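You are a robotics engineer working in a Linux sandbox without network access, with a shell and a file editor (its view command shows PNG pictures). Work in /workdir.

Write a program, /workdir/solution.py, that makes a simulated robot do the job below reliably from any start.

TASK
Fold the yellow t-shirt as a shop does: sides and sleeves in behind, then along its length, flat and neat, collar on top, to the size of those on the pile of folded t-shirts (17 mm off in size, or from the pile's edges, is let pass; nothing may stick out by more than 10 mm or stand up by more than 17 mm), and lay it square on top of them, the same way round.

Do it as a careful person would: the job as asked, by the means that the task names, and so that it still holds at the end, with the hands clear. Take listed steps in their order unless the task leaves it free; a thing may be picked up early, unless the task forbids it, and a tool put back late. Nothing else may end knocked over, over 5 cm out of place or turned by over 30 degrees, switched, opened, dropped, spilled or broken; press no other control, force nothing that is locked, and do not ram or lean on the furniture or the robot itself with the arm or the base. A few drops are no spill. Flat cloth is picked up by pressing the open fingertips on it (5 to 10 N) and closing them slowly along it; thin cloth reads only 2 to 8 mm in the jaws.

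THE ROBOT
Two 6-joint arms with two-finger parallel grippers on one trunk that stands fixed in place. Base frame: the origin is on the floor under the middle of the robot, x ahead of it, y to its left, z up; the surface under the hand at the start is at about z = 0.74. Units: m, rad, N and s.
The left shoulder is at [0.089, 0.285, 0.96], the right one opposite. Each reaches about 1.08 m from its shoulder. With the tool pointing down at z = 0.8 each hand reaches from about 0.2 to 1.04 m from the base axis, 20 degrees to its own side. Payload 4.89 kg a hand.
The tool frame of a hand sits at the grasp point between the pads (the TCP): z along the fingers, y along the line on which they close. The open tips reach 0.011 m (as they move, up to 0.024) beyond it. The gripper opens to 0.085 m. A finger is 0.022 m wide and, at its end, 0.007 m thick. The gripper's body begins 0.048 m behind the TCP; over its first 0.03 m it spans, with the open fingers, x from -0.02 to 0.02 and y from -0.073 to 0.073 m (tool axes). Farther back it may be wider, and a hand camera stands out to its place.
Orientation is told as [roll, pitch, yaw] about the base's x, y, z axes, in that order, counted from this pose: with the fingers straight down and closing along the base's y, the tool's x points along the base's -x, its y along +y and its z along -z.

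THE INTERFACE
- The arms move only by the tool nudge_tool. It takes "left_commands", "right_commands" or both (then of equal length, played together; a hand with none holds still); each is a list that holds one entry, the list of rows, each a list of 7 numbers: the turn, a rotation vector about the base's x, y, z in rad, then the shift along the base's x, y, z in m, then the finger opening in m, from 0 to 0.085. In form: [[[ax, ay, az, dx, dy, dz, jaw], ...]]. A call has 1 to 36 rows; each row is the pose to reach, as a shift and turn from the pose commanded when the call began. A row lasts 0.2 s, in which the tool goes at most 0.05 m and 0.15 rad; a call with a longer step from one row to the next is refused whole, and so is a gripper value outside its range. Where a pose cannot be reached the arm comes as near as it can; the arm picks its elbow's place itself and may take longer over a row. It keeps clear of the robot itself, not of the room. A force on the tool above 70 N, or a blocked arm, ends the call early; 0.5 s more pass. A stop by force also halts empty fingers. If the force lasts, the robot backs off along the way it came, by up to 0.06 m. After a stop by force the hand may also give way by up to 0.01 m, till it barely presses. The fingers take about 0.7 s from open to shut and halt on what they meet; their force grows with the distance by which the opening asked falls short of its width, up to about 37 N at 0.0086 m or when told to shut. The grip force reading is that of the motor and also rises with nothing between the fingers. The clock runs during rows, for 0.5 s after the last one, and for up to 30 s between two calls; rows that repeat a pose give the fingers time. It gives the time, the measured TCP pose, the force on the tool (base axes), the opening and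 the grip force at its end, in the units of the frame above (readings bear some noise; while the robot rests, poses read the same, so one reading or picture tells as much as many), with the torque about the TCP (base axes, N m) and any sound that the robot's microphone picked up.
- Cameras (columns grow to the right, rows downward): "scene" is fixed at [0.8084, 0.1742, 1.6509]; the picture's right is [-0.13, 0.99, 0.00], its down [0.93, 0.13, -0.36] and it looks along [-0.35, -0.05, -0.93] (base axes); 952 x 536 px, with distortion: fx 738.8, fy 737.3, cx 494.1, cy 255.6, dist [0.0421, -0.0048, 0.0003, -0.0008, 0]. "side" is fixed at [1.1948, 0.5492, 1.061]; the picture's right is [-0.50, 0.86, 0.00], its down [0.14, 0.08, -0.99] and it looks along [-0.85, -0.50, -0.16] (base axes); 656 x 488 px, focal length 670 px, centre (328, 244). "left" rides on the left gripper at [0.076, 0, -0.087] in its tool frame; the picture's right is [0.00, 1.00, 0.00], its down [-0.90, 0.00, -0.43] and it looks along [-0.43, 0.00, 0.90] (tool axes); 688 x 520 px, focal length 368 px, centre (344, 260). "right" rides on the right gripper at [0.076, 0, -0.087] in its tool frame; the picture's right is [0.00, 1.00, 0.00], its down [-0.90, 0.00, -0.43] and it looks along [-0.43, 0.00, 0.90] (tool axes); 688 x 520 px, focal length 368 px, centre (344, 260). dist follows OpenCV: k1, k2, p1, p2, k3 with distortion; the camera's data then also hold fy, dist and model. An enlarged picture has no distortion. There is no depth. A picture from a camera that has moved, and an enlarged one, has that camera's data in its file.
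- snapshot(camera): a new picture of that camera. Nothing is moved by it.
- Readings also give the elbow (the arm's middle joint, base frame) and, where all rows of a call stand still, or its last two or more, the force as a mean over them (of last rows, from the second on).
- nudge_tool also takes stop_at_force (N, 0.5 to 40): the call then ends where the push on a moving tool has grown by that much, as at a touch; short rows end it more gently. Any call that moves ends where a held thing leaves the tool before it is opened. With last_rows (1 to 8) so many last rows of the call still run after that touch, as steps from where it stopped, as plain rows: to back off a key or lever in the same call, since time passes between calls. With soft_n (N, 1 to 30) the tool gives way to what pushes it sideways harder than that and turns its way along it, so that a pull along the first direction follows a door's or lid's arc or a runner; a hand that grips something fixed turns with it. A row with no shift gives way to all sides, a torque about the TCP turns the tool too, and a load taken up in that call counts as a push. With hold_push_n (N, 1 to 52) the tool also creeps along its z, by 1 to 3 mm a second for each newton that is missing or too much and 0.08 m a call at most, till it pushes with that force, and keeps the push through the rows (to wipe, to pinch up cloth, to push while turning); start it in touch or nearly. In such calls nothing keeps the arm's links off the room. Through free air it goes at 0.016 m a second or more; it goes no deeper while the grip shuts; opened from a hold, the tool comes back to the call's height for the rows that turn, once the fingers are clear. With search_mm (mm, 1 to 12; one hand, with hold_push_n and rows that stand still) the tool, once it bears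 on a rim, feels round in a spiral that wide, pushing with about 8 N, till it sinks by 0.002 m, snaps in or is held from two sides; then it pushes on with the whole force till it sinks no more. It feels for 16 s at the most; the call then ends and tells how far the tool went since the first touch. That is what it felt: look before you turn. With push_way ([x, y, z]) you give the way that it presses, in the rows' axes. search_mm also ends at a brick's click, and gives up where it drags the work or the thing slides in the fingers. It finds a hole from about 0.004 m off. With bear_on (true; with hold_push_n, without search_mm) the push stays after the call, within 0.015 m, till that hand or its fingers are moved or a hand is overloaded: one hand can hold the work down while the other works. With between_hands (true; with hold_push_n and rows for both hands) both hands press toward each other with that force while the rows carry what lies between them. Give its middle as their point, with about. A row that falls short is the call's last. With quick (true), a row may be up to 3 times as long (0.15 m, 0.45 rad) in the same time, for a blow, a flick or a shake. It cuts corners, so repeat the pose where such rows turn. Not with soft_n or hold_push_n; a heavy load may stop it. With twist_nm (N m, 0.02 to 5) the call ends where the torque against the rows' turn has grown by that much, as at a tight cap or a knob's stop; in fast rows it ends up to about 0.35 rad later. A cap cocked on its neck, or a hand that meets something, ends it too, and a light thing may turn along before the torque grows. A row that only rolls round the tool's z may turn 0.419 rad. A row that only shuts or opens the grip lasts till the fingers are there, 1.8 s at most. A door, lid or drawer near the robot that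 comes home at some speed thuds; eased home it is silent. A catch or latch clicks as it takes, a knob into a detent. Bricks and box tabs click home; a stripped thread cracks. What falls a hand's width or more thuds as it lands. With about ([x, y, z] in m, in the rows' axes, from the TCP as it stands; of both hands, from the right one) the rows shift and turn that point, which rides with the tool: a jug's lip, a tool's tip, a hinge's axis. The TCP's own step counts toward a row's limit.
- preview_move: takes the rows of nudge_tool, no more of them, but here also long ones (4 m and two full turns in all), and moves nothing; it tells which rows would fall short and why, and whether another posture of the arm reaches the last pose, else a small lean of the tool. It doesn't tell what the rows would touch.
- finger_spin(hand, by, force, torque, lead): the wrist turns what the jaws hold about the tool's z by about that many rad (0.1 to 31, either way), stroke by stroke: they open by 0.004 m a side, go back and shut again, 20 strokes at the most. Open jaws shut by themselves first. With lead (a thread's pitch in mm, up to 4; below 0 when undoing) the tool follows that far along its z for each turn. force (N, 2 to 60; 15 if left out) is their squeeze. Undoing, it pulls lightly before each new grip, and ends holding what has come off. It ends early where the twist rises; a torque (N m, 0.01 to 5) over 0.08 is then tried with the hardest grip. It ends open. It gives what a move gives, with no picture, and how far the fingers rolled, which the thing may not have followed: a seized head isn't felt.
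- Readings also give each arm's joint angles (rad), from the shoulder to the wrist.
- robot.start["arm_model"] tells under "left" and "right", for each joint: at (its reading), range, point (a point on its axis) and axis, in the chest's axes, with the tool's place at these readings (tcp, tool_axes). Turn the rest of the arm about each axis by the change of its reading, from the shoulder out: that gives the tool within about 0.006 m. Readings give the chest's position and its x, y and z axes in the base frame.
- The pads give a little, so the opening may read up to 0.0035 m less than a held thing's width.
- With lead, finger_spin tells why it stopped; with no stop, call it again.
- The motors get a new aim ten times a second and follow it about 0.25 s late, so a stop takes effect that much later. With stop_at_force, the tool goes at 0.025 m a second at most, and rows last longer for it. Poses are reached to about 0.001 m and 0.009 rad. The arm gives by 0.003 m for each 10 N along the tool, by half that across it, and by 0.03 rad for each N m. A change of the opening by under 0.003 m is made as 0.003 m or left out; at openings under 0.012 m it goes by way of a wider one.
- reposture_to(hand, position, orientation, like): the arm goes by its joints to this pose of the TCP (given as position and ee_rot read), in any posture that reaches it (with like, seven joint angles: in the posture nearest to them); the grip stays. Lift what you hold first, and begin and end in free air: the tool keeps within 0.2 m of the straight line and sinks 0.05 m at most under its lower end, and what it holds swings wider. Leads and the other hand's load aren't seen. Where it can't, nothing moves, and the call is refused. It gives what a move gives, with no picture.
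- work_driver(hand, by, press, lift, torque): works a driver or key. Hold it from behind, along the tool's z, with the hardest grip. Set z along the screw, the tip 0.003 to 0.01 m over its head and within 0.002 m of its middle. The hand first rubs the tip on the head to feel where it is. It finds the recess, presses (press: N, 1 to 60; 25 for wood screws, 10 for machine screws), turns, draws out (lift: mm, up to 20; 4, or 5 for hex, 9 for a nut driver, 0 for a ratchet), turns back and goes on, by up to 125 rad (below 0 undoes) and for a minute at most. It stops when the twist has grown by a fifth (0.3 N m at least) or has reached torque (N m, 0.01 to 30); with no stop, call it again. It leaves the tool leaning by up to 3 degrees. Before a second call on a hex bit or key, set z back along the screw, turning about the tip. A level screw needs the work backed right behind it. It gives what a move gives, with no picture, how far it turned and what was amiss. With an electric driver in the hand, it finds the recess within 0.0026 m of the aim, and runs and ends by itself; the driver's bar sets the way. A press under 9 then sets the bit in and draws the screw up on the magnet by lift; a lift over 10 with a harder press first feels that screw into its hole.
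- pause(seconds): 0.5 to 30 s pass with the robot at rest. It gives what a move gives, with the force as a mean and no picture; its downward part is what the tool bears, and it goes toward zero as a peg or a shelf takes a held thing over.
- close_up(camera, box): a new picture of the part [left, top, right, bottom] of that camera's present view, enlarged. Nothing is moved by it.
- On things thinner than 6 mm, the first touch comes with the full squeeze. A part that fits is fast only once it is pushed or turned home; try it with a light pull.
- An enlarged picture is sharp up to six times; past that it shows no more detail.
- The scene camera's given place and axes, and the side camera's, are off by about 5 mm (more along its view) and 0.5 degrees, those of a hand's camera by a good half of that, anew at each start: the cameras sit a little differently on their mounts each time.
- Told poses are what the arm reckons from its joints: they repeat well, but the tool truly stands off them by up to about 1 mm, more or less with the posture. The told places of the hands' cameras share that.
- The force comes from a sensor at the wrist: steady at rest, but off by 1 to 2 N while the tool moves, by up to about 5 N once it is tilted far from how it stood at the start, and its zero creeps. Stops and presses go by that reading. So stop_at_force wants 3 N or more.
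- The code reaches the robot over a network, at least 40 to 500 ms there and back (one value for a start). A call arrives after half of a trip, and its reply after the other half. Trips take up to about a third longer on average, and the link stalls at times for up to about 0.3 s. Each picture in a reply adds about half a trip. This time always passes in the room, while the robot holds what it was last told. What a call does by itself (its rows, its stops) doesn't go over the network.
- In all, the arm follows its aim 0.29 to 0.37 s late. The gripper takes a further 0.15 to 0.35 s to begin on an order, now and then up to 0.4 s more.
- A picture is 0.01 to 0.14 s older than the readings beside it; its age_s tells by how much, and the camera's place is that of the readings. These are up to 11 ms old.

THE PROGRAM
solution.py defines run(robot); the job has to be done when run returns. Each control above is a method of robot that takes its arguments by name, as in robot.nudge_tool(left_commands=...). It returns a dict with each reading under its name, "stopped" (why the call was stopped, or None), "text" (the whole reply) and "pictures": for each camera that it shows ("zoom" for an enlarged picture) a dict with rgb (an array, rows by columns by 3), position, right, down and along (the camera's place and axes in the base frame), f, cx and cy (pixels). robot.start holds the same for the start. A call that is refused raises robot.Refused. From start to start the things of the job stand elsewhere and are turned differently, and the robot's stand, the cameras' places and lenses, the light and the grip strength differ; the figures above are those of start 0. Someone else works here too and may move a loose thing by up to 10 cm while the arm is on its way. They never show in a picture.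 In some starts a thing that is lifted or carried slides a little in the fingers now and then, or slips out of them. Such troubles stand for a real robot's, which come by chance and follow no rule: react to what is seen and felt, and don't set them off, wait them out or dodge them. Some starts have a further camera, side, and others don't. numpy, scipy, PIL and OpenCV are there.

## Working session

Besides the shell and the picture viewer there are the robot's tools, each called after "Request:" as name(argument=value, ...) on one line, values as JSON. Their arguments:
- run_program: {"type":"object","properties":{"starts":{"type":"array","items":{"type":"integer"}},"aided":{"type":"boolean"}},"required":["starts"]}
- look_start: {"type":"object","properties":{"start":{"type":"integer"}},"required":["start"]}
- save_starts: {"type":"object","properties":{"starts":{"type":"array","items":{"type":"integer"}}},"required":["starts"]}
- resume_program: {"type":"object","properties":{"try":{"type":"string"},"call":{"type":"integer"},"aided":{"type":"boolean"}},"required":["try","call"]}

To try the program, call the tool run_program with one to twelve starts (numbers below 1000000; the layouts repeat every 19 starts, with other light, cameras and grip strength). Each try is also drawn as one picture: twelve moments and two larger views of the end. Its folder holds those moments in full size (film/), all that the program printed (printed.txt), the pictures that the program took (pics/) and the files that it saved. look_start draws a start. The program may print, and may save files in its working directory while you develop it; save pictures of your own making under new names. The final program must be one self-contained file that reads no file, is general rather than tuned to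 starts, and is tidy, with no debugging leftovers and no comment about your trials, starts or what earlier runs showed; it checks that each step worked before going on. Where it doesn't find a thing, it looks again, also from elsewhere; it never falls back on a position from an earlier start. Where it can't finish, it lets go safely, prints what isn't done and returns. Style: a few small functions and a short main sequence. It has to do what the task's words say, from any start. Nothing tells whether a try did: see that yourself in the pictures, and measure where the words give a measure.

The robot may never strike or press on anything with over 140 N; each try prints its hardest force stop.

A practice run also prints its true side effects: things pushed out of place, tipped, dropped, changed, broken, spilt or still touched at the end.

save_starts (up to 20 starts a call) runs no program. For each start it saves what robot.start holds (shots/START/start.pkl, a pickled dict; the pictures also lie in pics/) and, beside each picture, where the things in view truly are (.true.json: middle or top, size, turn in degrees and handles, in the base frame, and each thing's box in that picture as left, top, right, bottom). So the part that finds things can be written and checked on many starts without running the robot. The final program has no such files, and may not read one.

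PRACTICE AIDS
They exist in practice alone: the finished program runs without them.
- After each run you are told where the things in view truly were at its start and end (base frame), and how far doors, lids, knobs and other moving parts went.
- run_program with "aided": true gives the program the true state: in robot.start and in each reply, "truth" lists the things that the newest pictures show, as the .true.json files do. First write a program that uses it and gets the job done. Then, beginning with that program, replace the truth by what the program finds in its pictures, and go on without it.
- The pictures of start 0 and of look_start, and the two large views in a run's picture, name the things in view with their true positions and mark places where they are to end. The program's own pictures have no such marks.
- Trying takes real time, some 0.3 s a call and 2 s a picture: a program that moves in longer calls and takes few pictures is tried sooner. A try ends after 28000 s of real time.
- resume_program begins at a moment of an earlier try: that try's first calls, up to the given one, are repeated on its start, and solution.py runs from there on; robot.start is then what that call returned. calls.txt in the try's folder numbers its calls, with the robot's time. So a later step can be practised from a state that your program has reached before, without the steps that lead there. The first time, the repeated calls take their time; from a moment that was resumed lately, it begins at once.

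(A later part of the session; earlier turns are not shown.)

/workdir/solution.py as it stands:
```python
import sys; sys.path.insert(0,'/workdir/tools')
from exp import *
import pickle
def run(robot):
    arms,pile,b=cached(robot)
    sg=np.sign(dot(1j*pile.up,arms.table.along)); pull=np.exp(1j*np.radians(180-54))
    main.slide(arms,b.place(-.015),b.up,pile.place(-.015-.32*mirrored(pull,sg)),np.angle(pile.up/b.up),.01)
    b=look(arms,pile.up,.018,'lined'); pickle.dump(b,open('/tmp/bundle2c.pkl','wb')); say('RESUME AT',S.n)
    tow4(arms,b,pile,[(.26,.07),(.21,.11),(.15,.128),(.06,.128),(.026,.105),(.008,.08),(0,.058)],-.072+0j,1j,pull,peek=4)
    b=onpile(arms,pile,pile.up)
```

```bash
cd /workdir && sed -n 420,760p main.py
```

```text
        self.match, self.stitched = self.met @ PATTERN.weight, stitching(view, grid, patch)
        self.hem_corners = {side: self.points[dot(self.points, self.up * (-1 + 0.8j * side)).argmax()] for side in (1, -1)}
        hue, saturation, value = hsv(view)
        printed = patch.filled & (saturation > 70) & (value > 40) & ((hue < 7) | (hue > 85))
        self.face_up = printed.mean() / patch.filled.mean() * self.area > 2e-4

    def shows(self, part, side=0):
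        """How much of a part of the pattern the outline follows, from 0 to 1."""
        return self.met[(PATTERN.part == part) & (PATTERN.side != -side)].mean()

    def lies_flat(self):
        collar = min(self.shows(part, side) for part in ("neck", "shoulder") for side in (1, -1))
        return collar > 0.6 and self.match > 220 and self.area > 0.127 and abs(self.hem_corners[1] - self.hem_corners[-1]) > 0.24

    def place(self, local, side=1):
        return self.neck + self.up * mirrored(local, side)

    def edge_near(self, place):
        return self.points[np.abs(self.points - place).argmin()]

    def corners(self):
        """The outline's corners as (place, outward normal, merit); sharp and hemmed ones count most."""
        bulge = dot(2 * self.points - np.roll(self.points, 25) - np.roll(self.points, -25), self.normals)
        merit = bulge + np.minimum(0.13, 1.6 * maximum_filter1d(self.stitched, 41, mode="wrap"))
        found = (bulge > 0.008) & (bulge == maximum_filter1d(bulge, 41, mode="wrap"))
        return list(zip(self.points[found], self.normals[found], merit[found]))


class Box:
    """The box round something folded; its own places count up (real) and sideways (imaginary) from its centre."""

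    def __init__(self, patch, up):
        for slack in (0.6, 0.4, 0.3):
            slants = [np.angle(patch.normals / (up * edge)) for edge in (1j, -1j, -1)]
            facing = [np.abs(slant) < max(slack, np.sort(np.abs(slant))[20]) for slant in slants]
            up = up * np.exp(1j * np.dot([0.4, 0.4, 0.2], [slant[chosen].mean() for slant, chosen in zip(slants, facing)]))
        points = patch.points / up
        left, right, bottom = np.median(points.imag[facing[0]]), np.median(points.imag[facing[1]]), np.median(points.real[facing[2]])
        self.up, top = up, points.real.max()
        self.centre = self.up * complex(top + bottom, left + right) / 2
        self.length, self.width, self.points = top - bottom, left - right, patch.points
        self.outline = (patch.points - self.centre) / self.up

    def place(self, local):
        return self.centre + self.up * local

    def edge_toward(self, direction, start=0j):
        """Where a ray from one of its own places leaves the outline."""
        seen = (self.outline - start) / direction
        return self.points[np.where(np.abs(seen.imag) < 0.004, seen.real, -1).argmax()]

    def sticks_out(self):
        return max(np.abs(self.outline.imag).max() - self.width / 2, -self.outline.real.min() - self.length / 2)


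# ---------------------------------------------------------------- looking about

def rest_pose(arms, hand):
    """A pose beside the table from which the hand is out of the way."""
    table = arms.table
    choices = [pose(BASE[hand] + 0.42 * np.exp(1j * a), 0.32, a, jaw=OPEN) for a in SIDE[hand] * np.arange(-0.6, 0.7, 0.1)]
    wall = [TABLE_DEPTH - (table.local(plane(posture(hand, q)[2])).imag + RADII).max() for q in choices]
    return choices[max(k for k, room in enumerate(wall) if room >= min(0.06, max(wall)))]


def detours(start, goals, rest):
    """Ways for both hands from start to goals, from plain ones to ever more devious ones."""
    yield {h: [start[h], goals[h]] for h in HANDS}
    for h in HANDS:
        yield {h: [start[h], goals[h]], OTHER[h]: [start[OTHER[h]], start[OTHER[h]], goals[OTHER[h]]]}
    yield {h: [start[h], rest[h], goals[h]] for h in HANDS}
    chance = np.random.default_rng(0)
    for _ in range(150):
        way = {}
        for h in HANDS:
            aside = [moved(q, 0.08 * (unit(plane(q) - plane(ends[OTHER[h]])) + complex(*chance.normal(size=2))), chance.uniform(0, 0.12))
                     for q, ends in ((start[h], start), (goals[h], goals))]
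            way[h] = [aside[0], (*aside, rest[h])[chance.integers(3)], aside[1], goals[h]]
        yield way


def free_way(arms, goals, height=0.2):
    """The room on a good way of empty hands to poses, and that way; a hand that has no goal goes to rest."""
    rest = {h: rest_pose(arms, h) for h in HANDS}
    goals = {**rest, **goals}
    raised = {h: moved(arms.aim[h], rise=max(0.0, min(height, goals[h][2]) - arms.aim[h][2])) for h in HANDS}
    enough = min(0.035, clearance(arms.pose, arms.table), arms.room({h: [goals[h]] for h in HANDS}, goals)) - 0.005
    tried = []
    for way in detours(raised, goals, rest):
        tried.append((arms.room(way), way))
        if tried[-1][0] > enough:
            break
    return max(tried, key=lambda t: t[0])


def travel(arms, goals, height=0.2):
    arms.move(free_way(arms, goals, height)[1])


def nearest_hand(place):
    return min(HANDS, key=lambda h: abs(place - BASE[h]))


def survey(arms, leans):
    """Pictures from above the free end of the table, looking along it."""
    table, pictures = arms.table, []
    for lean in leans:
        travel(arms, {"right": pose(table.place(0.22 + 0.28j), 0.40, np.angle(table.along), lean * table.along, OPEN)})
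        pictures.append(arms.picture("right"))
    return pictures


def look_down_on(arms, place, aside=0.0):
    """A picture of a place, from as nearly above it as the nearer hand can get."""
    hand = nearest_hand(place)
    way, leans = unit(place - BASE[hand]), np.arange(-0.19, 0.9, 0.02)
    tips = (0.076 - 0.1115j + 0.46j * np.exp(0.19j)) * np.exp(1j * leans)
    poses = [pose(place + (tip.real + 1j * aside) * way, tip.imag, np.angle(way), lean * way, OPEN) for lean, tip in zip(leans, tips)]
    travel(arms, {hand: poses[np.maximum(posture(hand, poses)[0], ARM_SPAN - 0.02).argmin()]})
    return arms.picture(hand)


def see_yellow(arms, height):
    """The view, its grid and the yellow patch in it; a small patch is looked at from above it."""
    grid = arms.table.place(np.add.outer(np.arange(1.0, -0.1, -0.001), 1j * np.arange(-0.08, 0.72, 0.001)))
    for leans in ((-0.35, 0.2), (-0.6, 0.0, 0.55)):
        pictures = survey(arms, leans)
        patch = largest_patch(is_yellow(top_view(pictures, grid, height)), grid)
        if patch and patch.area > 0.01:
            if patch.area < 0.06:
                pictures.append(look_down_on(arms, patch.centre))
            view = top_view(pictures, grid, height)
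            return view, grid, largest_patch(is_yellow(view), grid)
    raise Unable("the yellow t-shirt is not to be seen")


def see_shirt(arms, before=None):
    return Shirt(*see_yellow(arms, 0.003), before)


def find_pile(arms):
    """Roughly where the pile is, with the tints of its top and of the bare table."""
    grid = arms.table.place(np.add.outer(np.arange(0.1, 1.2, 0.004), 1j * np.arange(0.02, 0.68, 0.004)))
    in_reach = np.minimum(*(np.abs(grid - BASE[h]) for h in HANDS)) < 1.08
    for lean in (0.55, 0.3, 0.75, 0.0):
        view = top_view(survey(arms, [lean]), grid, 0.03)
        tint, seen = tints(view), view.any(2) & in_reach
        bare = median(tint[seen])
        coloured = seen & (np.abs(tint - bare) > 0.25) & ~is_yellow(view)
        patch = largest_patch(cv2.morphologyEx(coloured.astype(np.uint8), cv2.MORPH_OPEN, np.ones((7, 7))), grid)
        if patch and patch.area > 0.02:
            return patch.centre, median(tint[patch.filled]), bare
    raise Unable("the pile is not to be seen")


def see_pile(arms):
    """The box round the pile's top shirt, its collar up, and the height at which two views of its top agree."""
    centre, colour, bare = find_pile(arms)
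    pictures = [look_down_on(arms, centre, aside) for aside in (-0.05, 0.05)]
    grid = centre + np.add.outer(np.arange(-0.22, 0.22, 0.001), 1j * np.arange(-0.22, 0.22, 0.001))
    middle = grid[150:-150, 150:-150]
    height = min(np.arange(0.01, 0.13, 0.002),
                 key=lambda h: np.abs(np.subtract(*(tints(top_view([p], middle, h)) for p in pictures))).mean())
    view = top_view(pictures, grid, height - 0.002)
    alike, light = np.abs(tints(view) - colour) < 0.5 * abs(bare - colour), view.sum(2)
    patch = alike.any() and largest_patch(alike & (light > 0.55 * np.median(light[alike])), grid)
    if not patch or patch.area < 0.02:
        raise Setback("the pile is not where it was")
    (x, y), sides, angle = cv2.minAreaRect(space(patch.points)[:, :2].astype(np.float32))
    axis = np.exp(1j * np.radians(angle)) * (1 if sides[0] > sides[1] else 1j)
    notch = {up: np.abs(patch.points - complex(x, y) - up * max(sides) / 2).min() for up in (axis, -axis)}
    pile = Box(patch, max(notch, key=notch.get))
    pile.height = height
    return pile


# ---------------------------------------------------------------- gripping

def fingertip_shortfall(opening):
    return FINGERTIP - np.interp(opening, [0, 0.02, 0.04, 0.06, 0.085], [0.0245, 0.0247, 0.023, 0.0193, 0.011])


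def strain(hand, places, easy):
    """A cost that grows as places get hard to reach."""
    distance = np.abs(places - BASE[hand])
    return (np.maximum(0, distance - easy) / 0.12) ** 2 + 400 * np.maximum(0, distance - 1.01) + 30 * np.maximum(0, 0.27 - distance)


def easiest(arms, options):
    """Of options (cost, paths, ...), the easiest that has room, if any; a hand without a path rests."""
    def effort(option):
        return option[0] + sum(strain(h, plane(np.array(p)), 0.7).max() + 0.05 * abs(posture(h, p)[1]).max() for h, p in option[1].items())

    rest = {h: rest_pose(arms, h) for h in HANDS}
    for option in sorted(options, key=effort):
        above = {h: moved(p[0], rise=0.11) for h, p in option[1].items()}
        if arms.room({h: p + [moved(p[-1], rise=0.09)] for h, p in option[1].items()}, {**rest, **above}) > 0.02:
            if all(free_way(arms, {h: moved(p[k], rise=0.11) for h, p in option[1].items()})[0] > 0.017 for k in (0, -1)):
                return option
    return None


def edge_grips(hand, edge, outward, bite, tilt=0j, gap=0.009, slant=0.05):
    """Poses with one open finger just outside an edge of the cloth and one, a little higher, pressing on it.

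    Far out the hand leans along its pads, for which it may have to turn a little against the edge.
    """
    opening = bite + gap
    for twist in (0, 0.25, -0.25, 0.5, -0.5):
        closing = outward * np.exp(1j * twist)
        place = edge - (bite - opening / 2) * closing
        pads = 1j * closing * np.sign(dot(1j * closing, place - BASE[hand]))
        q = within_reach(hand, pose(place, 0.0, np.angle(pads), pads * dot(tilt, pads) - slant * closing, opening), pads)[0]
        if length(q[4:6]) < 0.7 and posture(hand, q)[0] <= ARM_SPAN:
            q[2] = 0.009 * abs(tool_frames(q)[1][0, 2, 0]) + (slant - 0.05) * opening / 2 - fingertip_shortfall(opening) - 0.0005
            grips = [np.r_[q[:3], yaw_of(hand, place, ahead), q[4:]] for ahead in (pads, -pads)]
            return sorted(grips, key=lambda grip: abs(posture(hand, grip)[1][0]))
    return []


def closing_rows(grip, outward):
    """Poses that shut the fingers along the cloth, the inner finger staying where it is."""
    closing = 1j * np.exp(1j * grip[3])
    inward = -closing * np.sign(dot(closing, outward))
    return [moved(grip, inward * (grip[6] - w) / 2, fingertip_shortfall(grip[6]) - fingertip_shortfall(w), w)
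            for w in np.r_[np.linspace(grip[6], 0.013, 5)[1:], 0, 0]]


def scooping_rows(hand, edge, outward, ahead):
    """Poses that shut the fingers on a thick edge, the outer one scraping the table, the inner one standing on the cloth."""
    rows = []
    for opening in np.r_[np.linspace(0.034, 0.013, 6), 0.0105, 0.009]:
        tilt = np.arcsin(0.008 / (opening + 0.007))
        closing, fingers = space(-outward * np.cos(tilt), np.sin(tilt)), space(-outward * np.sin(tilt), -np.cos(tilt))
        tip = space(edge - 0.022 * outward, 0.006) + fingertip_shortfall(opening) * fingers - opening / 2 * closing
        rows.append(pose(plane(tip), tip[2], yaw_of(hand, edge, ahead), -tilt * outward, opening * (opening > 0.012)))
    return rows


def pinch(arms, grips, closing):
    """Presses the open fingertips on the cloth, shuts them and makes sure that they hold it."""
    travel(arms, {h: moved(q, rise=0.11) for h, q in grips.items()})
    arms.move({h: [moved(q, rise=0.008), q] for h, q in grips.items()}, speed=[0.035, 0.005])
    arms.play(closing)
    if not all(arms.holds(h) for h in grips):
        raise Setback("a pinch came up empty")


def let_go(arms, away):
    """Opens the hands and draws them off the cloth."""
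    arms.play({h: [moved(arms.pose[h], rise=0.01 * abs(tool_frames(arms.pose[h])[1][0, 2, 1]), jaw=0.02)] for h in away})
    ways = [{h: [moved(arms.aim[h], part * shift, 0.008), moved(arms.aim[h], 1.2 * part * shift, 0.09)] for h, shift in away.items()}
            for part in (1, 0.5, 0, -0.5)]
    arms.move(next((way for way in ways if arms.room(way) > 0.015), ways[-1]), speed=[0.02, 0.04])


def put_down(arms):
    """Lowers whatever the hands may hold over the table and lets it go."""
    shut = [h for h in HANDS if arms.pose[h][6] < 0.01]
    high = [h for h in shut if arms.pose[h][2] > 0.1 and arms.holds(h)]
    if high:
        middle = np.mean([arms.table.local(plane(arms.pose[h])) for h in high])
        shift = arms.table.place(complex(*np.clip([middle.real, middle.imag], 0.15, 0.35))) - arms.table.place(middle)
        with suppress(Setback):
            arms.move({h: [moved(arms.aim[h], shift), moved(arms.aim[h], shift, 0.06 - arms.aim[h][2])] for h in high})
    if shut:
        with suppress(Setback):
            let_go(arms, {h: 0j for h in shut})


@contextmanager
def recovering(arms):
    """Ends a step that meets a setback with the cloth put down."""
    try:
        yield
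    except Setback as setback:
        print("Setback:", setback)
        put_down(arms)


def resting(hand, place, pads, level, opening):
    """The pose in which both open fingertips rest on a level, leaning along their pads as far as it takes."""
    q = within_reach(hand, pose(place, level + 0.02, yaw_of(hand, place, pads), jaw=opening), pads * np.sign(dot(pads, place - BASE[hand])))[0]
    q[2] = level + np.abs(tool_frames(q)[1][0, 2]) @ [0.011, 0.007 + opening / 2, -fingertip_shortfall(opening)]
    return q


def press(arms, hand, q, force=5):
    """Lowers the open fingertips on cloth, down to a pose or till they bear on it."""
    travel(arms, {hand: moved(q, rise=0.06)}, q[2] + 0.06)
    arms.move({hand: [moved(q, rise=0.025), q]}, [0.02, 0.005], stop_at_force=force)


def pat(arms, place, along, level, opening):
    """Presses cloth flat with the open fingertips in a row along a direction."""
    hand = nearest_hand(place)
    press(arms, hand, resting(hand, place, 1j * along * np.sign(dot(1j * along, place - BASE[hand])), level, opening))
    arms.move({hand: [moved(arms.aim[hand], rise=0.07)]}, 0.02)


def slide(arms, place, along, goal, turn, level):
    """Slides flat cloth under the open fingertips, in a row about along a direction, to a goal and turns it."""
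    options = []
    for hand, twist in product(HANDS, np.arange(8) * np.pi / 4):
        steps = np.linspace(0, 1, 3 + int(abs(turn) / 0.3))
        path = [resting(hand, place + t * (goal - place), 1j * along * np.exp(1j * (twist + t * turn)), level, 0.08) for t in steps]
        if np.abs(np.diff(np.array(path)[:, 3])).max() < 1:
            options.append((abs(np.sin(twist)) + 3 * length(np.array(path)[:, 4:6]).max(), {hand: path}))
    best = easiest(arms, options)
    if not best:
        raise Setback("the t-shirt is out of reach")
    (hand, path), = best[1].items()
    press(arms, hand, moved(path[0], rise=-0.004), 3)
    arms.move({hand: [moved(q, rise=arms.aim[hand][2] - path[0][2]) for q in path[1:]]}, SLIDE_SPEED, hold_push_n=SLIDE_PUSH)
    arms.move({hand: [moved(arms.aim[hand], rise=0.08)]}, 0.02)


# ---------------------------------------------------------------- spreading the shirt out

def lay_choices(table, pile, hold):
    """Ends and directions for dragging a hanging shirt out flat, the best first."""
    ends = table.place(np.add.outer(np.arange(0.0, 0.6, 0.015), 1j * np.arange(0.05, 0.6, 0.015))).reshape(-1, 1)
    across = np.exp(1j * np.radians(np.arange(15, 166, 5)))
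    if hold.body is None:
        across, forward = np.r_[across, across], np.r_[1j * across, -1j * across]
    else:
        forward = 1j * across * np.sign(dot(1j * hold.across, hold.body))
    cost = (np.angle(across / hold.across) / 1.5) ** 2 + (np.angle(across / 1j) / 1.2) ** 4 + 0 * ends.real
    for h in HANDS:
        end = ends + SIDE[h] * hold.half * across
        begin = end - (hold.drop + 0.05) * forward
        cost += strain(h, end, 0.88) + 0.5 * strain(h, begin, 0.8) + 2 * strain(h, end - hold.drop * forward, 0.82)
        cost += (np.maximum(0, np.maximum(table.local(begin).imag, table.local(end).imag) - 0.54 + 0.15 * hold.splay) / 0.03) ** 2
        cost += (np.maximum(0, 0.27 - begin.real) / 0.03) ** 2
        for spot in hold.next_grips:
            cost += strain(h, ends + spot.real * forward + SIDE[h] * spot.imag * across, 0.86)
    free = table.local(pile.points).real.min()
    for corner, side in product(hold.footprint, (1, -1)):
        spot = table.local(ends + forward * mirrored(corner, side))
        for margin in (spot.real, spot.imag, TABLE_DEPTH - 0.1 - spot.imag, free - spot.real):
            cost += (np.maximum(0, 0.04 - margin) / 0.025) ** 2
```

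```bash
cd /workdir && sed -n 760,1060p main.py
```

```text
            cost += (np.maximum(0, 0.04 - margin) / 0.025) ** 2
    order = np.argsort(cost, axis=None)[np.arange(25) ** 2]
    return [(cost[i, j], ends[i, 0], forward[j], across[j]) for i, j in zip(*np.unravel_index(order, cost.shape))]


def lay_paths(plan, grips, half):
    """Paths that lift the gripped cloth, and that drag it out along the table."""
    lift, drag, forward, across = {}, {}, plan.forward, plan.turned
    middle, begin = np.mean([plane(q) for q in grips.values()]), plan.end - (plan.drop + 0.05) * forward
    for h, q in grips.items():
        yaw = q[3] + np.angle(across / plan.across)
        if plan.splay:
            yaw += np.angle((np.exp(1j * yaw) / forward) ** 2) / 2
        finish, tilt = plan.end + SIDE[h] * half * across, -SIDE[h] * plan.tilt * across
        top = pose(begin + SIDE[h] * half * across, plan.drop + 0.04, yaw, -SIDE[h] * max(plan.tilt, 0.7 * plan.splay) * across)
        lift[h] = [moved(q, rise=0.05, jaw=0)]
        for t in (0.25, 0.5, 0.75):
            place = middle + t * (begin - middle) + SIDE[h] * half * plan.across * (across / plan.across) ** t
            lift[h].append(np.r_[space(place, 0.05 + (plan.drop - 0.01) * t ** 0.6), (lift[h][0] + t * (top - lift[h][0]))[3:]])
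        lift[h].append(top)
        splay = plan.splay * SIDE[h] * np.sign(dot(across, 1j * forward))
        trailing = -forward * np.exp(1j * splay)
        drag[h] = [moved(top, 0.02 * forward, -0.04), pose(finish - 0.09 * forward, 0.08, yaw + 0.7 * splay, tilt + 0.3 * trailing),
                   pose(finish, 0.012, yaw + splay, tilt + 0.55 * trailing)]
    return lift, drag


def plan_lay(arms, pile, edges, hold):
    """The cheapest safe way to take two edges (place, outward normal) and lay the shirt out by them."""
    plans, body = [], -(edges[0][1] + edges[1][1]) if hold["splay"] else None
    for pair in (edges, edges[::-1]):
        edge = dict(zip(HANDS, pair))
        line = edge["left"][0] - edge["right"][0]
        plan = SimpleNamespace(across=unit(line), body=body, outwards={h: edge[h][1] for h in HANDS}, **hold)
        plan.tilt = float(np.clip(3 * (0.15 - abs(line) / 2), 0, 0.25))
        options = [edge_grips(h, *edge[h], plan.bite, -SIDE[h] * plan.tilt * plan.across) for h in HANDS]
        options = [dict(zip(HANDS, grips)) for grips in product(*options)]
        options = [grips for grips in options if clearance(grips, arms.table) > 0.02]
        choices = lay_choices(arms.table, pile, plan) if options else []
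        for (cost, plan.end, plan.forward, plan.turned), plan.grips in product(choices, options):
            lift, drag = lay_paths(plan, plan.grips, min(plan.half, abs(line) / 2))
            wide = lay_paths(plan, plan.grips, plan.half)[1]
            if all(arms.room({h: lift[h] + path[h] for h in HANDS}, plan.grips) > 0.02 for path in (drag, wide)):
                plan.cost = cost + sum(strain(h, edge[h][0], 0.88) for h in HANDS)
                plans.append(plan)
                break
    return min(plans, key=lambda p: p.cost, default=None)


def lay_out(arms, plan):
    """Takes the shirt in both hands, pulls it taut and drags it out flat."""
    def half_apart():
        return abs(plane(arms.pose["left"]) - plane(arms.pose["right"])) / 2

    pinch(arms, plan.grips, {h: closing_rows(plan.grips[h], plan.outwards[h]) for h in HANDS})
    held = dict(arms.pose)
    arms.move(lay_paths(plan, held, min(plan.half, half_apart()))[0])
    half = half_apart()
    if plan.half > half + 0.003:
        taut = arms.move({h: path[-1:] for h, path in lay_paths(plan, held, plan.half)[0].items()}, stop_at_force=3)
        half = half_apart() - 0.008 * taut
    arms.move(lay_paths(plan, held, half)[1])
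    let_go(arms, {h: -0.035 * unit(plane(arms.pose[h][4:6])) for h in HANDS})


def by_shoulders(shirt):
    """A hold on the shoulders, as far out as they lie flat, for a lay that turns the shirt over."""
    line, out, edges = np.array([z for _, z in HALF_OUTLINE[3:8]]), np.arange(SHOULDER_GRIP, 0.135, -0.005), []
    for side in (1, -1):
        spots = shirt.place(np.interp(out, line.imag, line.real) + 1j * out, side)
        misses = [max(0.006, abs(shirt.edge_near(spot) - spot)) for spot in spots]
        edges.append((shirt.edge_near(spots[np.argmin(misses)]), shirt.up * np.exp(0.53j * side)))
    return edges, dict(half=SHOULDER_GRIP + 0.005, drop=0.35, bite=0.028, splay=0.53,
                       footprint=[z + 0.085 for z in (0.05j, CUFF_TOP, HEM_CORNER)],
                       next_grips=[0.05 + 0.07j, -0.33 + 0.07j] if shirt.face_up else [])


def by_corners(shirt, skip):
    """A hold on two good corners that lie far apart."""
    pairs = sorted(combinations(shirt.corners(), 2), key=lambda ab: -abs(ab[0][0] - ab[1][0]) - ab[0][2] - ab[1][2])
    edges = [corner[:2] for corner in pairs[skip % len(pairs)]]
    return edges, dict(half=0.24, drop=0.34, bite=FIRST_BITE, splay=0.0, footprint=[0.24j, -0.33 + 0.12j], next_grips=[])


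def better_place(arms, pile, shirt, edges, hold):
    """The cost, place and turn that would make the shirt easiest to take by a hold."""
    options = []
    for goal, turn in product(arms.table.place(np.array([0.22 + 0.22j, 0.26 + 0.28j])), np.radians(np.arange(-150, 181, 30))):
        spin = np.exp(1j * turn)
        outline = arms.table.local(goal + (shirt.points - shirt.centre) * spin)
        plan = plan_lay(arms, pile, [(goal + (edge - shirt.centre) * spin, outward * spin) for edge, outward in edges], hold)
        if plan and min(outline.real.min(), outline.imag.min()) > -0.03:
            options.append((plan.cost + 3 + abs(turn), goal, turn))
    return min(options, key=lambda option: option[0], default=(np.inf, None, None))


def spread(arms, pile):
    """Lays the shirt out again and again till it lies flat on its face."""
    stuck = 0
    for _ in range(14):
        with recovering(arms):
            shirt = see_shirt(arms)
            if shirt.lies_flat() and not shirt.face_up:
                return shirt
            edges, hold = by_shoulders(shirt) if shirt.match > 145 and stuck < 2 else by_corners(shirt, stuck // 2)
            plan = plan_lay(arms, pile, edges, hold)
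            cost, stuck = plan.cost if plan else np.inf, stuck + 1
            other, goal, turn = better_place(arms, pile, shirt, edges, hold) if cost > 8 else (cost, None, None)
            if other < cost:
                slide(arms, shirt.centre, shirt.up, goal, turn, 0.004)
            elif plan:
                stuck = 0
                lay_out(arms, plan)
    raise Unable("the t-shirt does not come to lie flat")


# ---------------------------------------------------------------- folding

def fold_path(held, outward, crease, square, landing, arch):
    """The arc on which a held edge is carried over a crease; the fingers end pointing back at it."""
    radius = dot(plane(held) - crease, square)
    path = []
    for t in np.linspace(0, 1, 9)[1:]:
        step = moved(held, -radius * (1 - np.cos(np.pi * t)) * square, arch * radius * np.sin(np.pi * t) + landing * t ** 0.5, 0.0)
        turn = 2 * t * np.angle(square / outward)
        step[3] += turn
        step[4:6] += space(0.65 * t * outward * np.exp(1j * turn))[:2]
        path.append(step)
    return path


def plan_fold(arms, edges, crease, square, landing, arch, bite):
    """The easiest way, if any, to fold one or two edges (place, outward normal) over a crease square to a direction."""
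    options = []
    for hands in permutations(HANDS, len(edges)):
        outwards = {h: edge[1] for h, edge in zip(hands, edges)}
        across = unit(sum(SIDE[h] * edge[0] for h, edge in zip(hands, edges))) if len(edges) == 2 else 0j
        ways = [[(3 * tilt ** 2, [q] + fold_path(closing_rows(q, edge[1])[-1], edge[1], crease, square, landing, arch))
                 for tilt in ((0, 0.25, 0.45, 0.65) if across else (0,))
                 for q in edge_grips(h, *edge, bite, -SIDE[h] * tilt * across)] for h, edge in zip(hands, edges)]
        for way in product(*ways):
            costs, paths = zip(*way)
            options.append((sum(costs) + (np.angle((across or 1j) / 1j) / 1.3) ** 4, dict(zip(hands, paths)), outwards, square))
    return easiest(arms, options)


def fold(arms, plan):
    if not plan:
        raise Setback("a fold is out of reach")
    _, paths, outwards, square = plan
    pinch(arms, {h: path[0] for h, path in paths.items()}, {h: closing_rows(path[0], outwards[h]) for h, path in paths.items()})
    arms.move({h: path[1:] for h, path in paths.items()}, speed=0.04)
    let_go(arms, {h: -0.035 * square ** 2 / outwards[h] for h in paths})


def loose_edges(shirt, side, crease, square):
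    """The cuff and the hem's corner of one side, as far as they still lie beyond the crease."""
    beyond, down = dot(shirt.points - crease, square), dot(shirt.neck - shirt.points, shirt.up)
    edges = []
    if beyond[down < 0.25].max() > 0.065:
        k = np.abs(shirt.points - shirt.place(0.45 * CUFF_TOP + 0.55 * CUFF_BOTTOM, side)).argmin()
        facing = shirt.normals[np.arange(k - 12, k + 13) % len(shirt.points)].mean()
        edges.append((shirt.points[k], square * np.exp(1j * np.clip(np.angle(facing / square), -0.7, 0.7))))
    if dot(shirt.hem_corners[side] - crease, square) > 0.03:
        edges.append((shirt.edge_near(shirt.hem_corners[side] + 0.02 * shirt.up + 0.004 * square), square))
    return edges


def fold_sides(arms, shirt, pile):
    """Folds both sides with their sleeves onto the back, to the pile's width; gives the strip that is left."""
    hem = sum(shirt.hem_corners.values()) / 2
    for side in (1, -1):
        for _ in range(4):
            up = unit(shirt.neck - hem)
            crease = shirt.neck + up * (-0.026 + 1j * side * (pile.width / 2 + SHOULDER_EXTRA))
            square = 1j * side * unit(crease - hem - 1j * side * up * (pile.width / 2 - HEM_TAPER))
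            edges = loose_edges(shirt, side, crease, square)
            if not edges:
                break
            with recovering(arms):
                plans = (plan_fold(arms, some, crease + 0.004 * square, square, 0.016, 0.8, SIDE_BITE) for some in (edges, edges[:1]))
                fold(arms, next(filter(None, plans), None))
            shirt = see_shirt(arms, shirt)
            if shirt.shows("neck") < 0.3:
                raise Setback("the t-shirt has shifted")
    strip = Box(shirt, unit(shirt.neck - hem))
    if abs(strip.width - pile.width) > 0.025 or strip.sticks_out() > 0.03:
        raise Setback("the sides do not lie folded in")
    return strip


def plan_length_fold(arms, centre, up, shoulders, crease):
    """A two-handed fold of a strip that lies, or were to lie, at a centre and with its collar a given way."""
    return plan_fold(arms, [(centre + up * z, up) for z in shoulders], centre + up * crease, up, 0.025, ARCH, 0.036)


def fold_length(arms, strip, pile):
    """Folds the strip's collar end over its hem, to the pile's length; gives the bundle, which lies face up."""
    table = arms.table
    for _ in range(4):
        shoulders = [(strip.edge_toward(1, 0.074j * side) - strip.centre) / strip.up for side in (1, -1)]
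        crease = strip.length / 2 - pile.length - LENGTH_EXTRA
        with recovering(arms):
            plan = plan_length_fold(arms, strip.centre, strip.up, shoulders, crease)
            if plan and not FORCE_SLIDE:
                fold(arms, plan)
            else:
                FORCE_SLIDE.clear()
                spots = [(table.place(0.25 + 1j * v), table.along * np.exp(1j * a) * np.sign(dot(strip.up, table.along)))
                         for v in (0.14, 0.19, 0.24) for a in np.radians([-20, -10, 0, 10, 20])]
                spots.sort(key=lambda spot: abs(spot[0] - strip.centre) + 0.2 * abs(spot[1] - strip.up))
                for centre, up in spots:
                    if all(plan_length_fold(arms, centre + 0.015 * off * up, up, shoulders, crease) for off in (1j, -1j)):
                        slide(arms, strip.place(-0.02), strip.up, centre - 0.02 * up, np.angle(up / strip.up), 0.004)
                        strip.up = up
                        break
        patch = see_yellow(arms, 0.018)[2]
        strip, bundle = Box(patch, strip.up), Box(patch, -strip.up)
        if bundle.length < 0.37:
            return bundle
    raise Setback("the collar end does not fold over")


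# ---------------------------------------------------------------- onto the pile

# The held edge's way up onto the pile: how far it has still to go, and its height over the pile.
CLIMB = [(0.21, 0.041), (0.17, 0.071), (0.12, 0.083), (0.055, 0.083), (0.024, 0.064), (0.008, 0.044), (0.0, 0.024)]


def watch(arms, place, name):
    pass


def line_up(arms, bundle, pile):
    """Slides the bundle beside the pile, the same way round."""
    side = 1j * np.sign(dot(1j * pile.up, arms.table.along))
    spot = arms.table.local(pile.place(-0.3 * side))
    goal = arms.table.place(complex(spot.real, max(spot.imag, 0.085)))
    for _ in range(3):
        turn = np.angle(pile.up / bundle.up)
        if abs(goal - bundle.centre) + 0.15 * abs(turn) < 0.025:
            break
        slide(arms, bundle.place(BALANCE), bundle.up, goal + BALANCE * pile.up, turn, 0.01)
        bundle = Box(see_yellow(arms, 0.018)[2], pile.up)
    return bundle


def stack(arms, bundle, pile):
    """Tows the bundle by one side onto the pile."""
    hand = nearest_hand(pile.centre)
    side = 1j * np.sign(dot(1j * pile.up, arms.table.along))
    heading, way, pull = bundle.up * side, pile.up * side, pile.up * unit(0.13 * side - BALANCE)
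    end, options = pile.place(0.003 + (pile.width / 2 + 0.004 - EDGE_AHEAD) * side), []
    for ahead in (1j * heading, -1j * heading):
        closing = scooping_rows(hand, bundle.edge_toward(side), heading, ahead)
        climb = [pose(end - short * pull, pile.height + height, closing[0][3] + np.angle(way / heading), -(0.1 + short) * way) for short, height in CLIMB]
        options.append((0, {hand: closing + [moved(closing[-1], 0.02 * heading, 0.015)] + climb}))
    best = easiest(arms, options)
    if not best:
        raise Setback("the pile is out of reach from where the t-shirt lies")
    path = best[1][hand]
    pinch(arms, {hand: path[0]}, {hand: path[1:len(closing)]})
    arms.move({hand: path[len(closing):]}, 0.045)
    let_go(arms, {hand: 0.02 * way})
    return side


def misfit(bundle, pile):
    """How far the bundle's corners are from the pile's, along or across it."""
    corners = np.array([1 + 1j, 1 - 1j, -1 + 1j, -1 - 1j]) / 2
    off = np.subtract(*(box.place(corners.real * box.length + 1j * corners.imag * box.width) for box in (bundle, pile))) / pile.up
    return max(np.abs(off.real).max(), np.abs(off.imag).max())


def run(robot):
    arms = Arms(robot, Table([robot.start["pictures"][camera] for camera in ("scene", *HANDS)]))
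    try:
        for _ in range(3):
            with recovering(arms):
                pile = see_pile(arms)
                shirt = spread(arms, pile)
                strip = fold_sides(arms, shirt, pile)
                bundle = fold_length(arms, strip, pile)
                pile = see_pile(arms)
                stack(arms, line_up(arms, bundle, pile), pile)
                print("misfit", misfit(Box(see_yellow(arms, pile.height + 0.018)[2], pile.up), pile))
                break
    except Unable as reason:
        print("Not done:", reason)
    with recovering(arms):
        travel(arms, {})
```

```bash
cd /workdir && cat tools/exp.py && cat runs/036_start0/solution.py && cat tools/hooks.py
```

```text
from hooks import *
def top(arms,name=''):
    arms.robot.snapshot(camera='side'); t=truth('yellow'); say('   TOP',name,round(1000*(t['top_z']-.74)))
def marks(name,b):
    t=truth('yellow'); P=np.array(t['own_corners']+[t['neck']]); z=(plane(P)-b.centre)/b.up
    say('   MARKS',name,*['%s(%.0f,%.0f,%.0f)'%(n,1000*w.real,1000*w.imag,1000*(h-.74)) for n,w,h in zip('hem hem cuff cuff neck'.split(),z,P[:,2])])
def look(arms,up,h,name,other=None):
    b=Box(main.see_yellow(arms,h)[2],up); show_box(b,name,other); marks(name,b); return b
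def result(arms,pile,name='onpile'):
    b=Box(main.see_yellow(arms,pile.height+.022)[2],pile.up); main.misfit(b,pile); marks(name,b); main.watch(arms,pile.centre,name); return b
def resume(robot):
    robot=Logged(robot); arms=Arms(robot,saved_table()); return arms
def piles(name):
    say('   PILES',name,[(n.split()[1],t.get('centre'),t.get('turn_deg',t.get('turn'))) for n,t in S.truth.items() if 'folded' in n])
def tow(arms,bundle,pile,climb,bite=.04,scoop=.5,ahead_=.025,speed=.045,lean=lambda s:.1+s,pat=True,balance=-.015,peek=None):
    main.SCOOP=scoop
    hand = nearest_hand(pile.centre)
    side = 1j * np.sign(dot(1j * pile.up, arms.table.along))
    heading, way = bundle.up * side, pile.up * side
    end, options = pile.place(balance + (bundle.width / 2 - ahead_) * side), []
    for ahead in (1j * heading, -1j * heading):
        closing = main.scooping_rows(hand, bundle.edge_toward(side, balance), heading, ahead, bite)
        c = [pose(end - short * way, height, closing[0][3] + np.angle(way / heading), -lean(short) * way) for short, height in climb]
        options.append((0, {hand: closing + [moved(closing[-1], 0.02 * heading, 0.015)] + c}))
    path = main.easiest(arms, options)[1][hand]
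    main.pinch(arms, {hand: path[0]}, {hand: path[1:len(closing)]})
    if peek:
        arms.move({hand: path[len(closing):-peek]}, speed); main.watch(arms,plane(arms.aim[hand]),'mid'); arms.move({hand: path[-peek:]}, speed)
    else: arms.move({hand: path[len(closing):]}, speed)
    main.watch(arms,pile.centre,'down')
    let_go(arms, {hand: 0.02 * way}); main.watch(arms, pile.centre, "landed"); top(arms,'landed')
    if pat: main.pat(arms, end + 0.005 * way, pile.up, pile.height + 0.006, 0.05)
def cached(robot):
    import pickle
    arms=resume(robot); st=start_no(); pile=pickle.load(open(f'/tmp/pile{st}.pkl','rb')); f=f'/tmp/bundle{st}.pkl'
    if not os.path.exists(f): pickle.dump(look(arms,pile.up,.018,'before'),open(f,'wb'))
    return arms,pile,pickle.load(open(f,'rb'))
def scoop_rows(hand,edge,outward,ahead,bite,high,gap=.012,drift=0.):
    rows=[]
    ops=np.r_[np.linspace(bite+gap,.013,6),.0105,.009]
    for k,opening in enumerate(ops):
        jaw=opening*(opening>.012); tilt=np.arcsin(high/(opening+.007))
        closing, fingers = space(-outward * np.cos(tilt), np.sin(tilt)), space(-outward * np.sin(tilt), -np.cos(tilt))
        tip = space(edge - (bite+drift*k/7) * outward, high - 0.002) + fingertip_shortfall(opening) * fingers - opening / 2 * closing
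        rows.append(pose(plane(tip), tip[2], yaw_of(hand, edge, ahead), -tilt * outward, jaw))
    return rows
def tow2(arms,bundle,pile,climb,bite=.022,high=.008,ahead_=.012,speed=.045,lean=lambda s:.1+s,pat=True,at=0.,balance=-.015,peek=None,drift=0.):
    hand = nearest_hand(pile.centre)
    side = 1j * np.sign(dot(1j * pile.up, arms.table.along))
    heading, way = bundle.up * side, pile.up * side
    pull=pile.up*unit(.13*side+at-balance)
    end, options = pile.place(at + (bundle.width / 2 - ahead_) * side), []
    for ahead in (1j * heading, -1j * heading):
        closing = scoop_rows(hand, bundle.edge_toward(side, at), heading, ahead, bite,high,drift=drift)
        c = [pose(end - short * pull, height, closing[0][3] + np.angle(way / heading), -lean(short) * way) for short, height in climb]
        options.append((0, {hand: closing + [moved(closing[-1], 0.02 * heading, 0.015)] + c}))
    path = main.easiest(arms, options)[1][hand]
    main.pinch(arms, {hand: path[0]}, {hand: path[1:len(closing)]})
    if peek:
        arms.move({hand: path[len(closing):-peek]}, speed); main.watch(arms,plane(arms.aim[hand]),'mid'); arms.move({hand: path[-peek:]}, speed)
    else: arms.move({hand: path[len(closing):]}, speed)
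    main.watch(arms,pile.centre,'down')
    let_go(arms, {hand: 0.02 * way}); main.watch(arms, pile.centre, "landed"); top(arms,'landed')
    if pat: main.pat(arms, end - 0.01 * way, pile.up, pile.height + 0.006, 0.05)
def stroke(arms,place,along,shift,level,opening=.05,push=3):
    hand=nearest_hand(place); pads=1j*along*np.sign(dot(1j*along,place-BASE[hand]))
    q=main.resting(hand,place,pads,level,opening); main.press(arms,hand,moved(q,rise=-.004),push)
    arms.move({hand:[moved(arms.aim[hand],shift)]},.006,hold_push_n=push)
    arms.move({hand:[moved(arms.aim[hand],rise=.07)]},.02)
def tow3(arms,bundle,centre,up,climb,ahead_=.008,speed=.045,lean=lambda s:.1+s,peek=None,bite=.022):
    """fold-edge tow; ends with bundle at centre, collar toward up"""
    hand = nearest_hand(centre); heading, way = -bundle.up, -up
    end, options = centre+way*(bundle.length/2-ahead_), []
    for ahead in (1j * heading, -1j * heading):
        closing = scoop_rows(hand, bundle.edge_toward(-1), heading, ahead, bite,.008)
        c = [pose(end - short * way, height, closing[0][3] + np.angle(way / heading), -lean(short) * way) for short, height in climb]
        options.append((0, {hand: closing + [moved(closing[-1], 0.02 * heading, 0.015)] + c}))
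    path = main.easiest(arms, options)[1][hand]
    main.pinch(arms, {hand: path[0]}, {hand: path[1:len(closing)]})
    if peek:
        arms.move({hand: path[len(closing):-peek]}, speed); main.watch(arms,plane(arms.aim[hand])-.05*way,'mid'); arms.move({hand: path[-peek:]}, speed)
    else: arms.move({hand: path[len(closing):]}, speed)
    let_go(arms, {hand: 0.02 * way}); top(arms,'landed')
def onpile(arms,pile,up,name='onpile'):
    b=Box(main.see_yellow(arms,pile.height+.022)[2],up); main.misfit(b,pile); marks(name,b); main.watch(arms,pile.centre,name); piles(name); return b
def tow4(arms,bundle,pile,climb,at,out,pull,speed=.045,lean=lambda s:.1+s,peek=None,bite=.022,ahead_=.008,turn=0.):
    """general straight tow: ray from local point `at` toward local direction `out`; pull = local direction (side>0 = toward far side)"""
    hand = nearest_hand(pile.centre); sg=np.sign(dot(1j * pile.up, arms.table.along))
    at,out,pull=(mirrored(z,sg) for z in (at,out,pull))
    edge=bundle.edge_toward(out,at); heading=bundle.up*out; pull=pile.up*pull
    end, options = pile.place((edge-bundle.centre)/bundle.up-ahead_*out), []
    for ahead in (1j * heading, -1j * heading):
        closing = scoop_rows(hand, edge, heading, ahead, bite,.008)
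        c = [pose(end - short * pull, height, closing[0][3] + np.angle(pile.up/bundle.up)+turn*min(1,short/.05), -lean(short) * pull) for short, height in climb]
        options.append((0, {hand: closing + [moved(closing[-1], 0.02 * pull, 0.015)] + c}))
    path = main.easiest(arms, options)[1][hand]
    main.pinch(arms, {hand: path[0]}, {hand: path[1:len(closing)]})
    if peek:
        arms.move({hand: path[len(closing):-peek]}, speed); main.watch(arms,plane(arms.aim[hand])-.07*pull,'mid'); arms.move({hand: path[-peek:]}, speed)
    else: arms.move({hand: path[len(closing):]}, speed)
    let_go(arms, {hand: 0.02 * pull}); top(arms,'landed')
import sys; sys.path.insert(0,'/workdir/tools')
from exp import *
def run(robot):
    robot=Logged(robot)
    arms = Arms(robot, Table([robot.start["pictures"][camera] for camera in ("scene", *HANDS)]))
    with recovering(arms):
        pile = main.see_pile(arms)
        shirt = main.spread(arms, pile)
        strip = main.fold_sides(arms, shirt, pile)
        bundle = main.fold_length(arms, strip, pile); marks('bundle',bundle)
        pile = main.see_pile(arms); piles('before')
        bundle=main.line_up(arms,bundle,pile); show_box(bundle,'lined'); marks('lined',bundle)
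        side=main.stack(arms, bundle, pile)
        result(arms,pile); piles('after')
        main.pat(arms,pile.place((pile.width/2-.012)*side),pile.up,pile.height+.006,.05); top(arms)
        main.pat(arms,pile.place(-.06+.065*side),pile.up,pile.height+.006,.05); top(arms)
        main.pat(arms,pile.place(-.06-.065*side),pile.up,pile.height+.006,.05); top(arms)
        result(arms,pile); piles('end')
    main.travel(arms,{})
import sys,time,os,re,json; sys.path.insert(0,'/workdir')
import numpy as np, cv2, main
from main import *
def say(*a):
    with open('log.txt','a') as f: print(*a,file=f)
main.print=lambda *a:say('   PRINT',*a)
def start_no(): return int(re.findall(r'start(\d+)',os.getcwd())[-1])
def start_data(i=None):
    import pickle
    return pickle.load(open(f'/workdir/shots/{(start_no() if i is None else i)%19}/start.pkl','rb'))
def saved_table(i=None):
    s=start_data(i); return Table([s['pictures'][c] for c in ('scene','left','right')])
S=SimpleNamespace(n=0,k=0,truth={},t0=time.time(),arms=None)
def keep(r):
    for t in (r.get('truth') or []): S.truth[t['name']]=t
def truth(name):
    for n,t in S.truth.items():
        if name in n: return t
def caller():
    f=sys._getframe(2); out=[]
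    while f and len(out)<6:
        n=f.f_code.co_name
        if n not in('play','move','picture','<lambda>','call','run','<genexpr>','<listcomp>','<module>','wrapped') and not n.startswith('_'): out.append(n)
        f=f.f_back
    return '<'.join(out[:3])
class Logged:
    def __init__(s,r):
        s.r=r; s.start=r.start; s.Refused=r.Refused; keep(r.start); say('begin',time.ctime())
    def __getattr__(s,name):
        def call(**kw):
            r=getattr(s.r,name)(**kw); S.n+=1; keep(r); t=truth('yellow')
            if name=='nudge_tool':
                say(f"[{S.n} t={r.get('clock')} w={time.time()-S.t0:.0f}] {caller()}",*[f"| {h[0]} {r[h+'_position']} F{r[h+'_force']} j{r[h+'_gripper_width']}" for h in HANDS if h+'_commands' in kw],(r.get('stopped') or '')[:110])
            else: say(f'[{S.n}] {name}',kw,caller())
            if t and name!='nudge_tool': say('      K',t.get('own_corners'),'n',t.get('neck'),'top',t['top_z'],'open',t.get('lies_open'),'c',t.get('centre'))
            return r
        return call
def save(name,rgb):
    S.k+=1; cv2.imwrite(f'top{S.k:02d}_{name}.png',rgb[...,::-1])
def px(grid,z):
    a=(z-grid[0,0]); return int(round(dot(a,grid[0,1]-grid[0,0])/abs(grid[0,1]-grid[0,0])**2)),int(round(dot(a,grid[1,0]-grid[0,0])/abs(grid[1,0]-grid[0,0])**2))
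def wrap(owner,name,after=None,before=None):
    f=getattr(owner,name)
    def wrapped(*a,**k):
        if before: before(*a,**k)
        r=f(*a,**k)
        if after: after(r,*a,**k)
        return r
    setattr(owner,name,wrapped)
def _shirt(r,s,view,grid,patch,before=None):
    im=view.copy()
    for q,m in list(zip(s.neck+s.up*PATTERN.points,s.met))[::3]: cv2.circle(im,px(grid,q),2,(0,255,0) if m>.5 else (255,0,0),-1)
    cv2.putText(im,'%d %s'%(s.match,'ok' if s.lies_flat() else ''),(90,1070),0,1.3,(0,255,255),2)
    save('shirt',im[380:,40:720])
    say('   SHIRT area %.3f up %s score %.0f'%(s.area,s.face_up,s.match),{p:(round(float(s.shows(p,1)),2),round(float(s.shows(p,-1)),2)) for p in ('neck','shoulder','sleeve','cuff','armpit','side','hem')})
wrap(Shirt,'__init__',_shirt)
def _seen(r,*a,**k): S.view,S.grid=r[:2]
wrap(main,'see_yellow',_seen)
def _arms(r,s,*a): S.arms=s
wrap(Arms,'__init__',_arms)
def _plan(arms,plan):
    t=arms.table; say('   PLAN cost %.2f end %s forward %.0f grips'%(plan.cost,np.round(t.local(plan.end),3),np.degrees(np.angle(np.conj(plan.forward/t.along)))),{h:(complex(np.round(t.local(plane(q)),3)),q[3:6].round(2).tolist()) for h,q in plan.grips.items()})
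wrap(main,'lay_out',before=_plan)
def _slide(arms,place,along,goal,turn,level): say('   SLIDE',np.round(arms.table.local(place),2),np.round(arms.table.local(goal),2),round(turn,2))
wrap(main,'slide',before=_slide)
def _pinch(arms,grips,out): say('   PINCH',{h:(complex(np.round(arms.table.local(plane(q)),3)),'lean %.2f'%length(q[4:6])) for h,q in grips.items()})
wrap(main,'pinch',before=_pinch)
def _pile(p,arms): S.pile=p; say('   PILE',np.round(p.centre,3),'local',np.round(arms.table.local(p.centre),3),'yaw %.1f size %.3f %.3f h %.3f'%(np.degrees(np.angle(p.up/1j)),p.length,p.width,p.height))
wrap(main,'see_pile',_pile)
def show_box(b,name,other=None):
    c=b if other is None else other
    g=c.centre+c.up*np.add.outer(np.arange(1,-1,-1/250),1j*np.arange(1,-1,-1/250))*(0.24 if b.length>0.3 else 0.16)
    rows,cols=(((g-S.grid[0,0])/(e-S.grid[0,0])).real.astype(np.float32) for e in (S.grid[1,0],S.grid[0,1]))
    im=cv2.remap(S.view,cols,rows,cv2.INTER_CUBIC)
    for x,col in ((b,(0,255,0)),(other,(255,0,0))):
        if x is not None: cv2.polylines(im,[np.array([px(g,x.place(a*x.length/2+1j*k*x.width/2)) for a,k in ((1,1),(1,-1),(-1,-1),(-1,1))])],True,col,1)
    t=truth('yellow'); top=t['top_z'] if t else 0
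    cv2.putText(im,'%.0fx%.0f out %.0f top %.0f'%(1000*b.length,1000*b.width,1000*b.sticks_out(),1000*(top-.74)),(5,490),0,0.9,(0,0,255),2)
    save(name,im); say('   BOX',name,'%.3f x %.3f'%(b.length,b.width),'extent',np.round([b.outline.real.min(),b.outline.imag.min(),b.outline.imag.max()],3),'top %.3f'%top,'local',np.round(S.arms.table.local(b.centre),3))
wrap(main,'fold_sides',lambda r,*a:show_box(r,'strip'))
wrap(main,'fold_length',lambda r,*a:show_box(r,'bundle'))
def _misfit(r,b,p):
    show_box(b,'onpile',p); say('   RESULT off (up,side) mm',np.round(1000*(b.centre-p.centre)/p.up,1),'turn %.1f'%np.degrees(np.angle(b.up/p.up)),'misfit %.0f'%(1000*r))
wrap(main,'misfit',_misfit)
def why(arms,paths,start=None):
    rows=timed(start or arms.aim,paths); B={}; out={}
    for h in HANDS:
        span,roll,B[h]=posture(h,rows[h])
        out[h]=dict(span=span.max().round(3),roll=abs(roll).max().round(2),wall=(TABLE_DEPTH-arms.table.local(plane(B[h])).imag-RADII).min().round(3),table=((B[h][:,5:,2]-RADII[5:]).min()-TABLE_Z).round(3))
    ap=length(B['left'][:,:,None]-B['right'][:,None])-RADII[:,None]-RADII
    return {h:{k:float(v) for k,v in o.items()} for h,o in out.items()},float(ap.min().round(3)),[int(i) for i in np.unravel_index(ap.argmin(),ap.shape)]
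def _easiest(r,arms,options):
    if r is None:
        rest={h:rest_pose(arms,h) for h in HANDS}; say('   NO OPTION of',len(options))
        for o in sorted(options,key=lambda o:o[0])[:4]: say('   WHY',list(o[1]),why(arms,{h:p[1:] for h,p in o[1].items()},{**rest,**{h:p[0] for h,p in o[1].items()}}))
wrap(main,'easiest',_easiest)
_move=Arms.move
def move(s,paths,*a,**k):
    try: return _move(s,paths,*a,**k)
    except Setback as e:
        if 'no room' in str(e): say('   NOROOM',caller(),why(s,paths),'from',{h:s.aim[h].round(2).tolist() for h in HANDS},'now %.3f'%clearance(s.pose,s.table),'to',{h:p[-1].round(2).tolist() for h,p in paths.items()})
        raise
Arms.move=move
main.watch=lambda arms,place,name:side_at(arms.robot,place,0.79,0.17,name)
def side_at(robot,place,z,size=0.22,name='side'):
    p=start_data()['pictures'].get('side')
    if p is None: return
    c,r=project(p,space(np.array([place]),z)); w=p['f']*size/length(space(place,z)-p['position']); H,W=p['rgb'].shape[:2]
    box=[int(np.clip(c[0]-w,0,W-20)),int(np.clip(r[0]-w*.75,0,H-20)),int(np.clip(c[0]+w,20,W)),int(np.clip(r[0]+w*.75,20,H))]
    try: save('v'+name,robot.close_up(camera='side',box=box)['pictures']['zoom']['rgb'])
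    except robot.Refused as e: say('refused',e)
def sweep(pictures,grid,low,high,step=0.0015,win=7):
    hs=np.arange(low,high,step); score=[]
    for h in hs:
        V=[]
        for p in pictures:
            g=cv2.remap(p['rgb'].astype(np.float32).sum(2),*project(p,space(grid,TABLE_Z+h)),cv2.INTER_LINEAR)
            g=cv2.GaussianBlur(g,(0,0),0.8)-cv2.GaussianBlur(g,(0,0),3); V.append(g/np.sqrt(cv2.GaussianBlur(g*g,(0,0),win/2)+0.3))
        score.append(cv2.GaussianBlur(sum(a*b for a,b in zip(V,V[1:])),(0,0),win/2))
    score=np.array(score); return hs[score.argmax(0)],score.max(0)/(len(pictures)-1)
```

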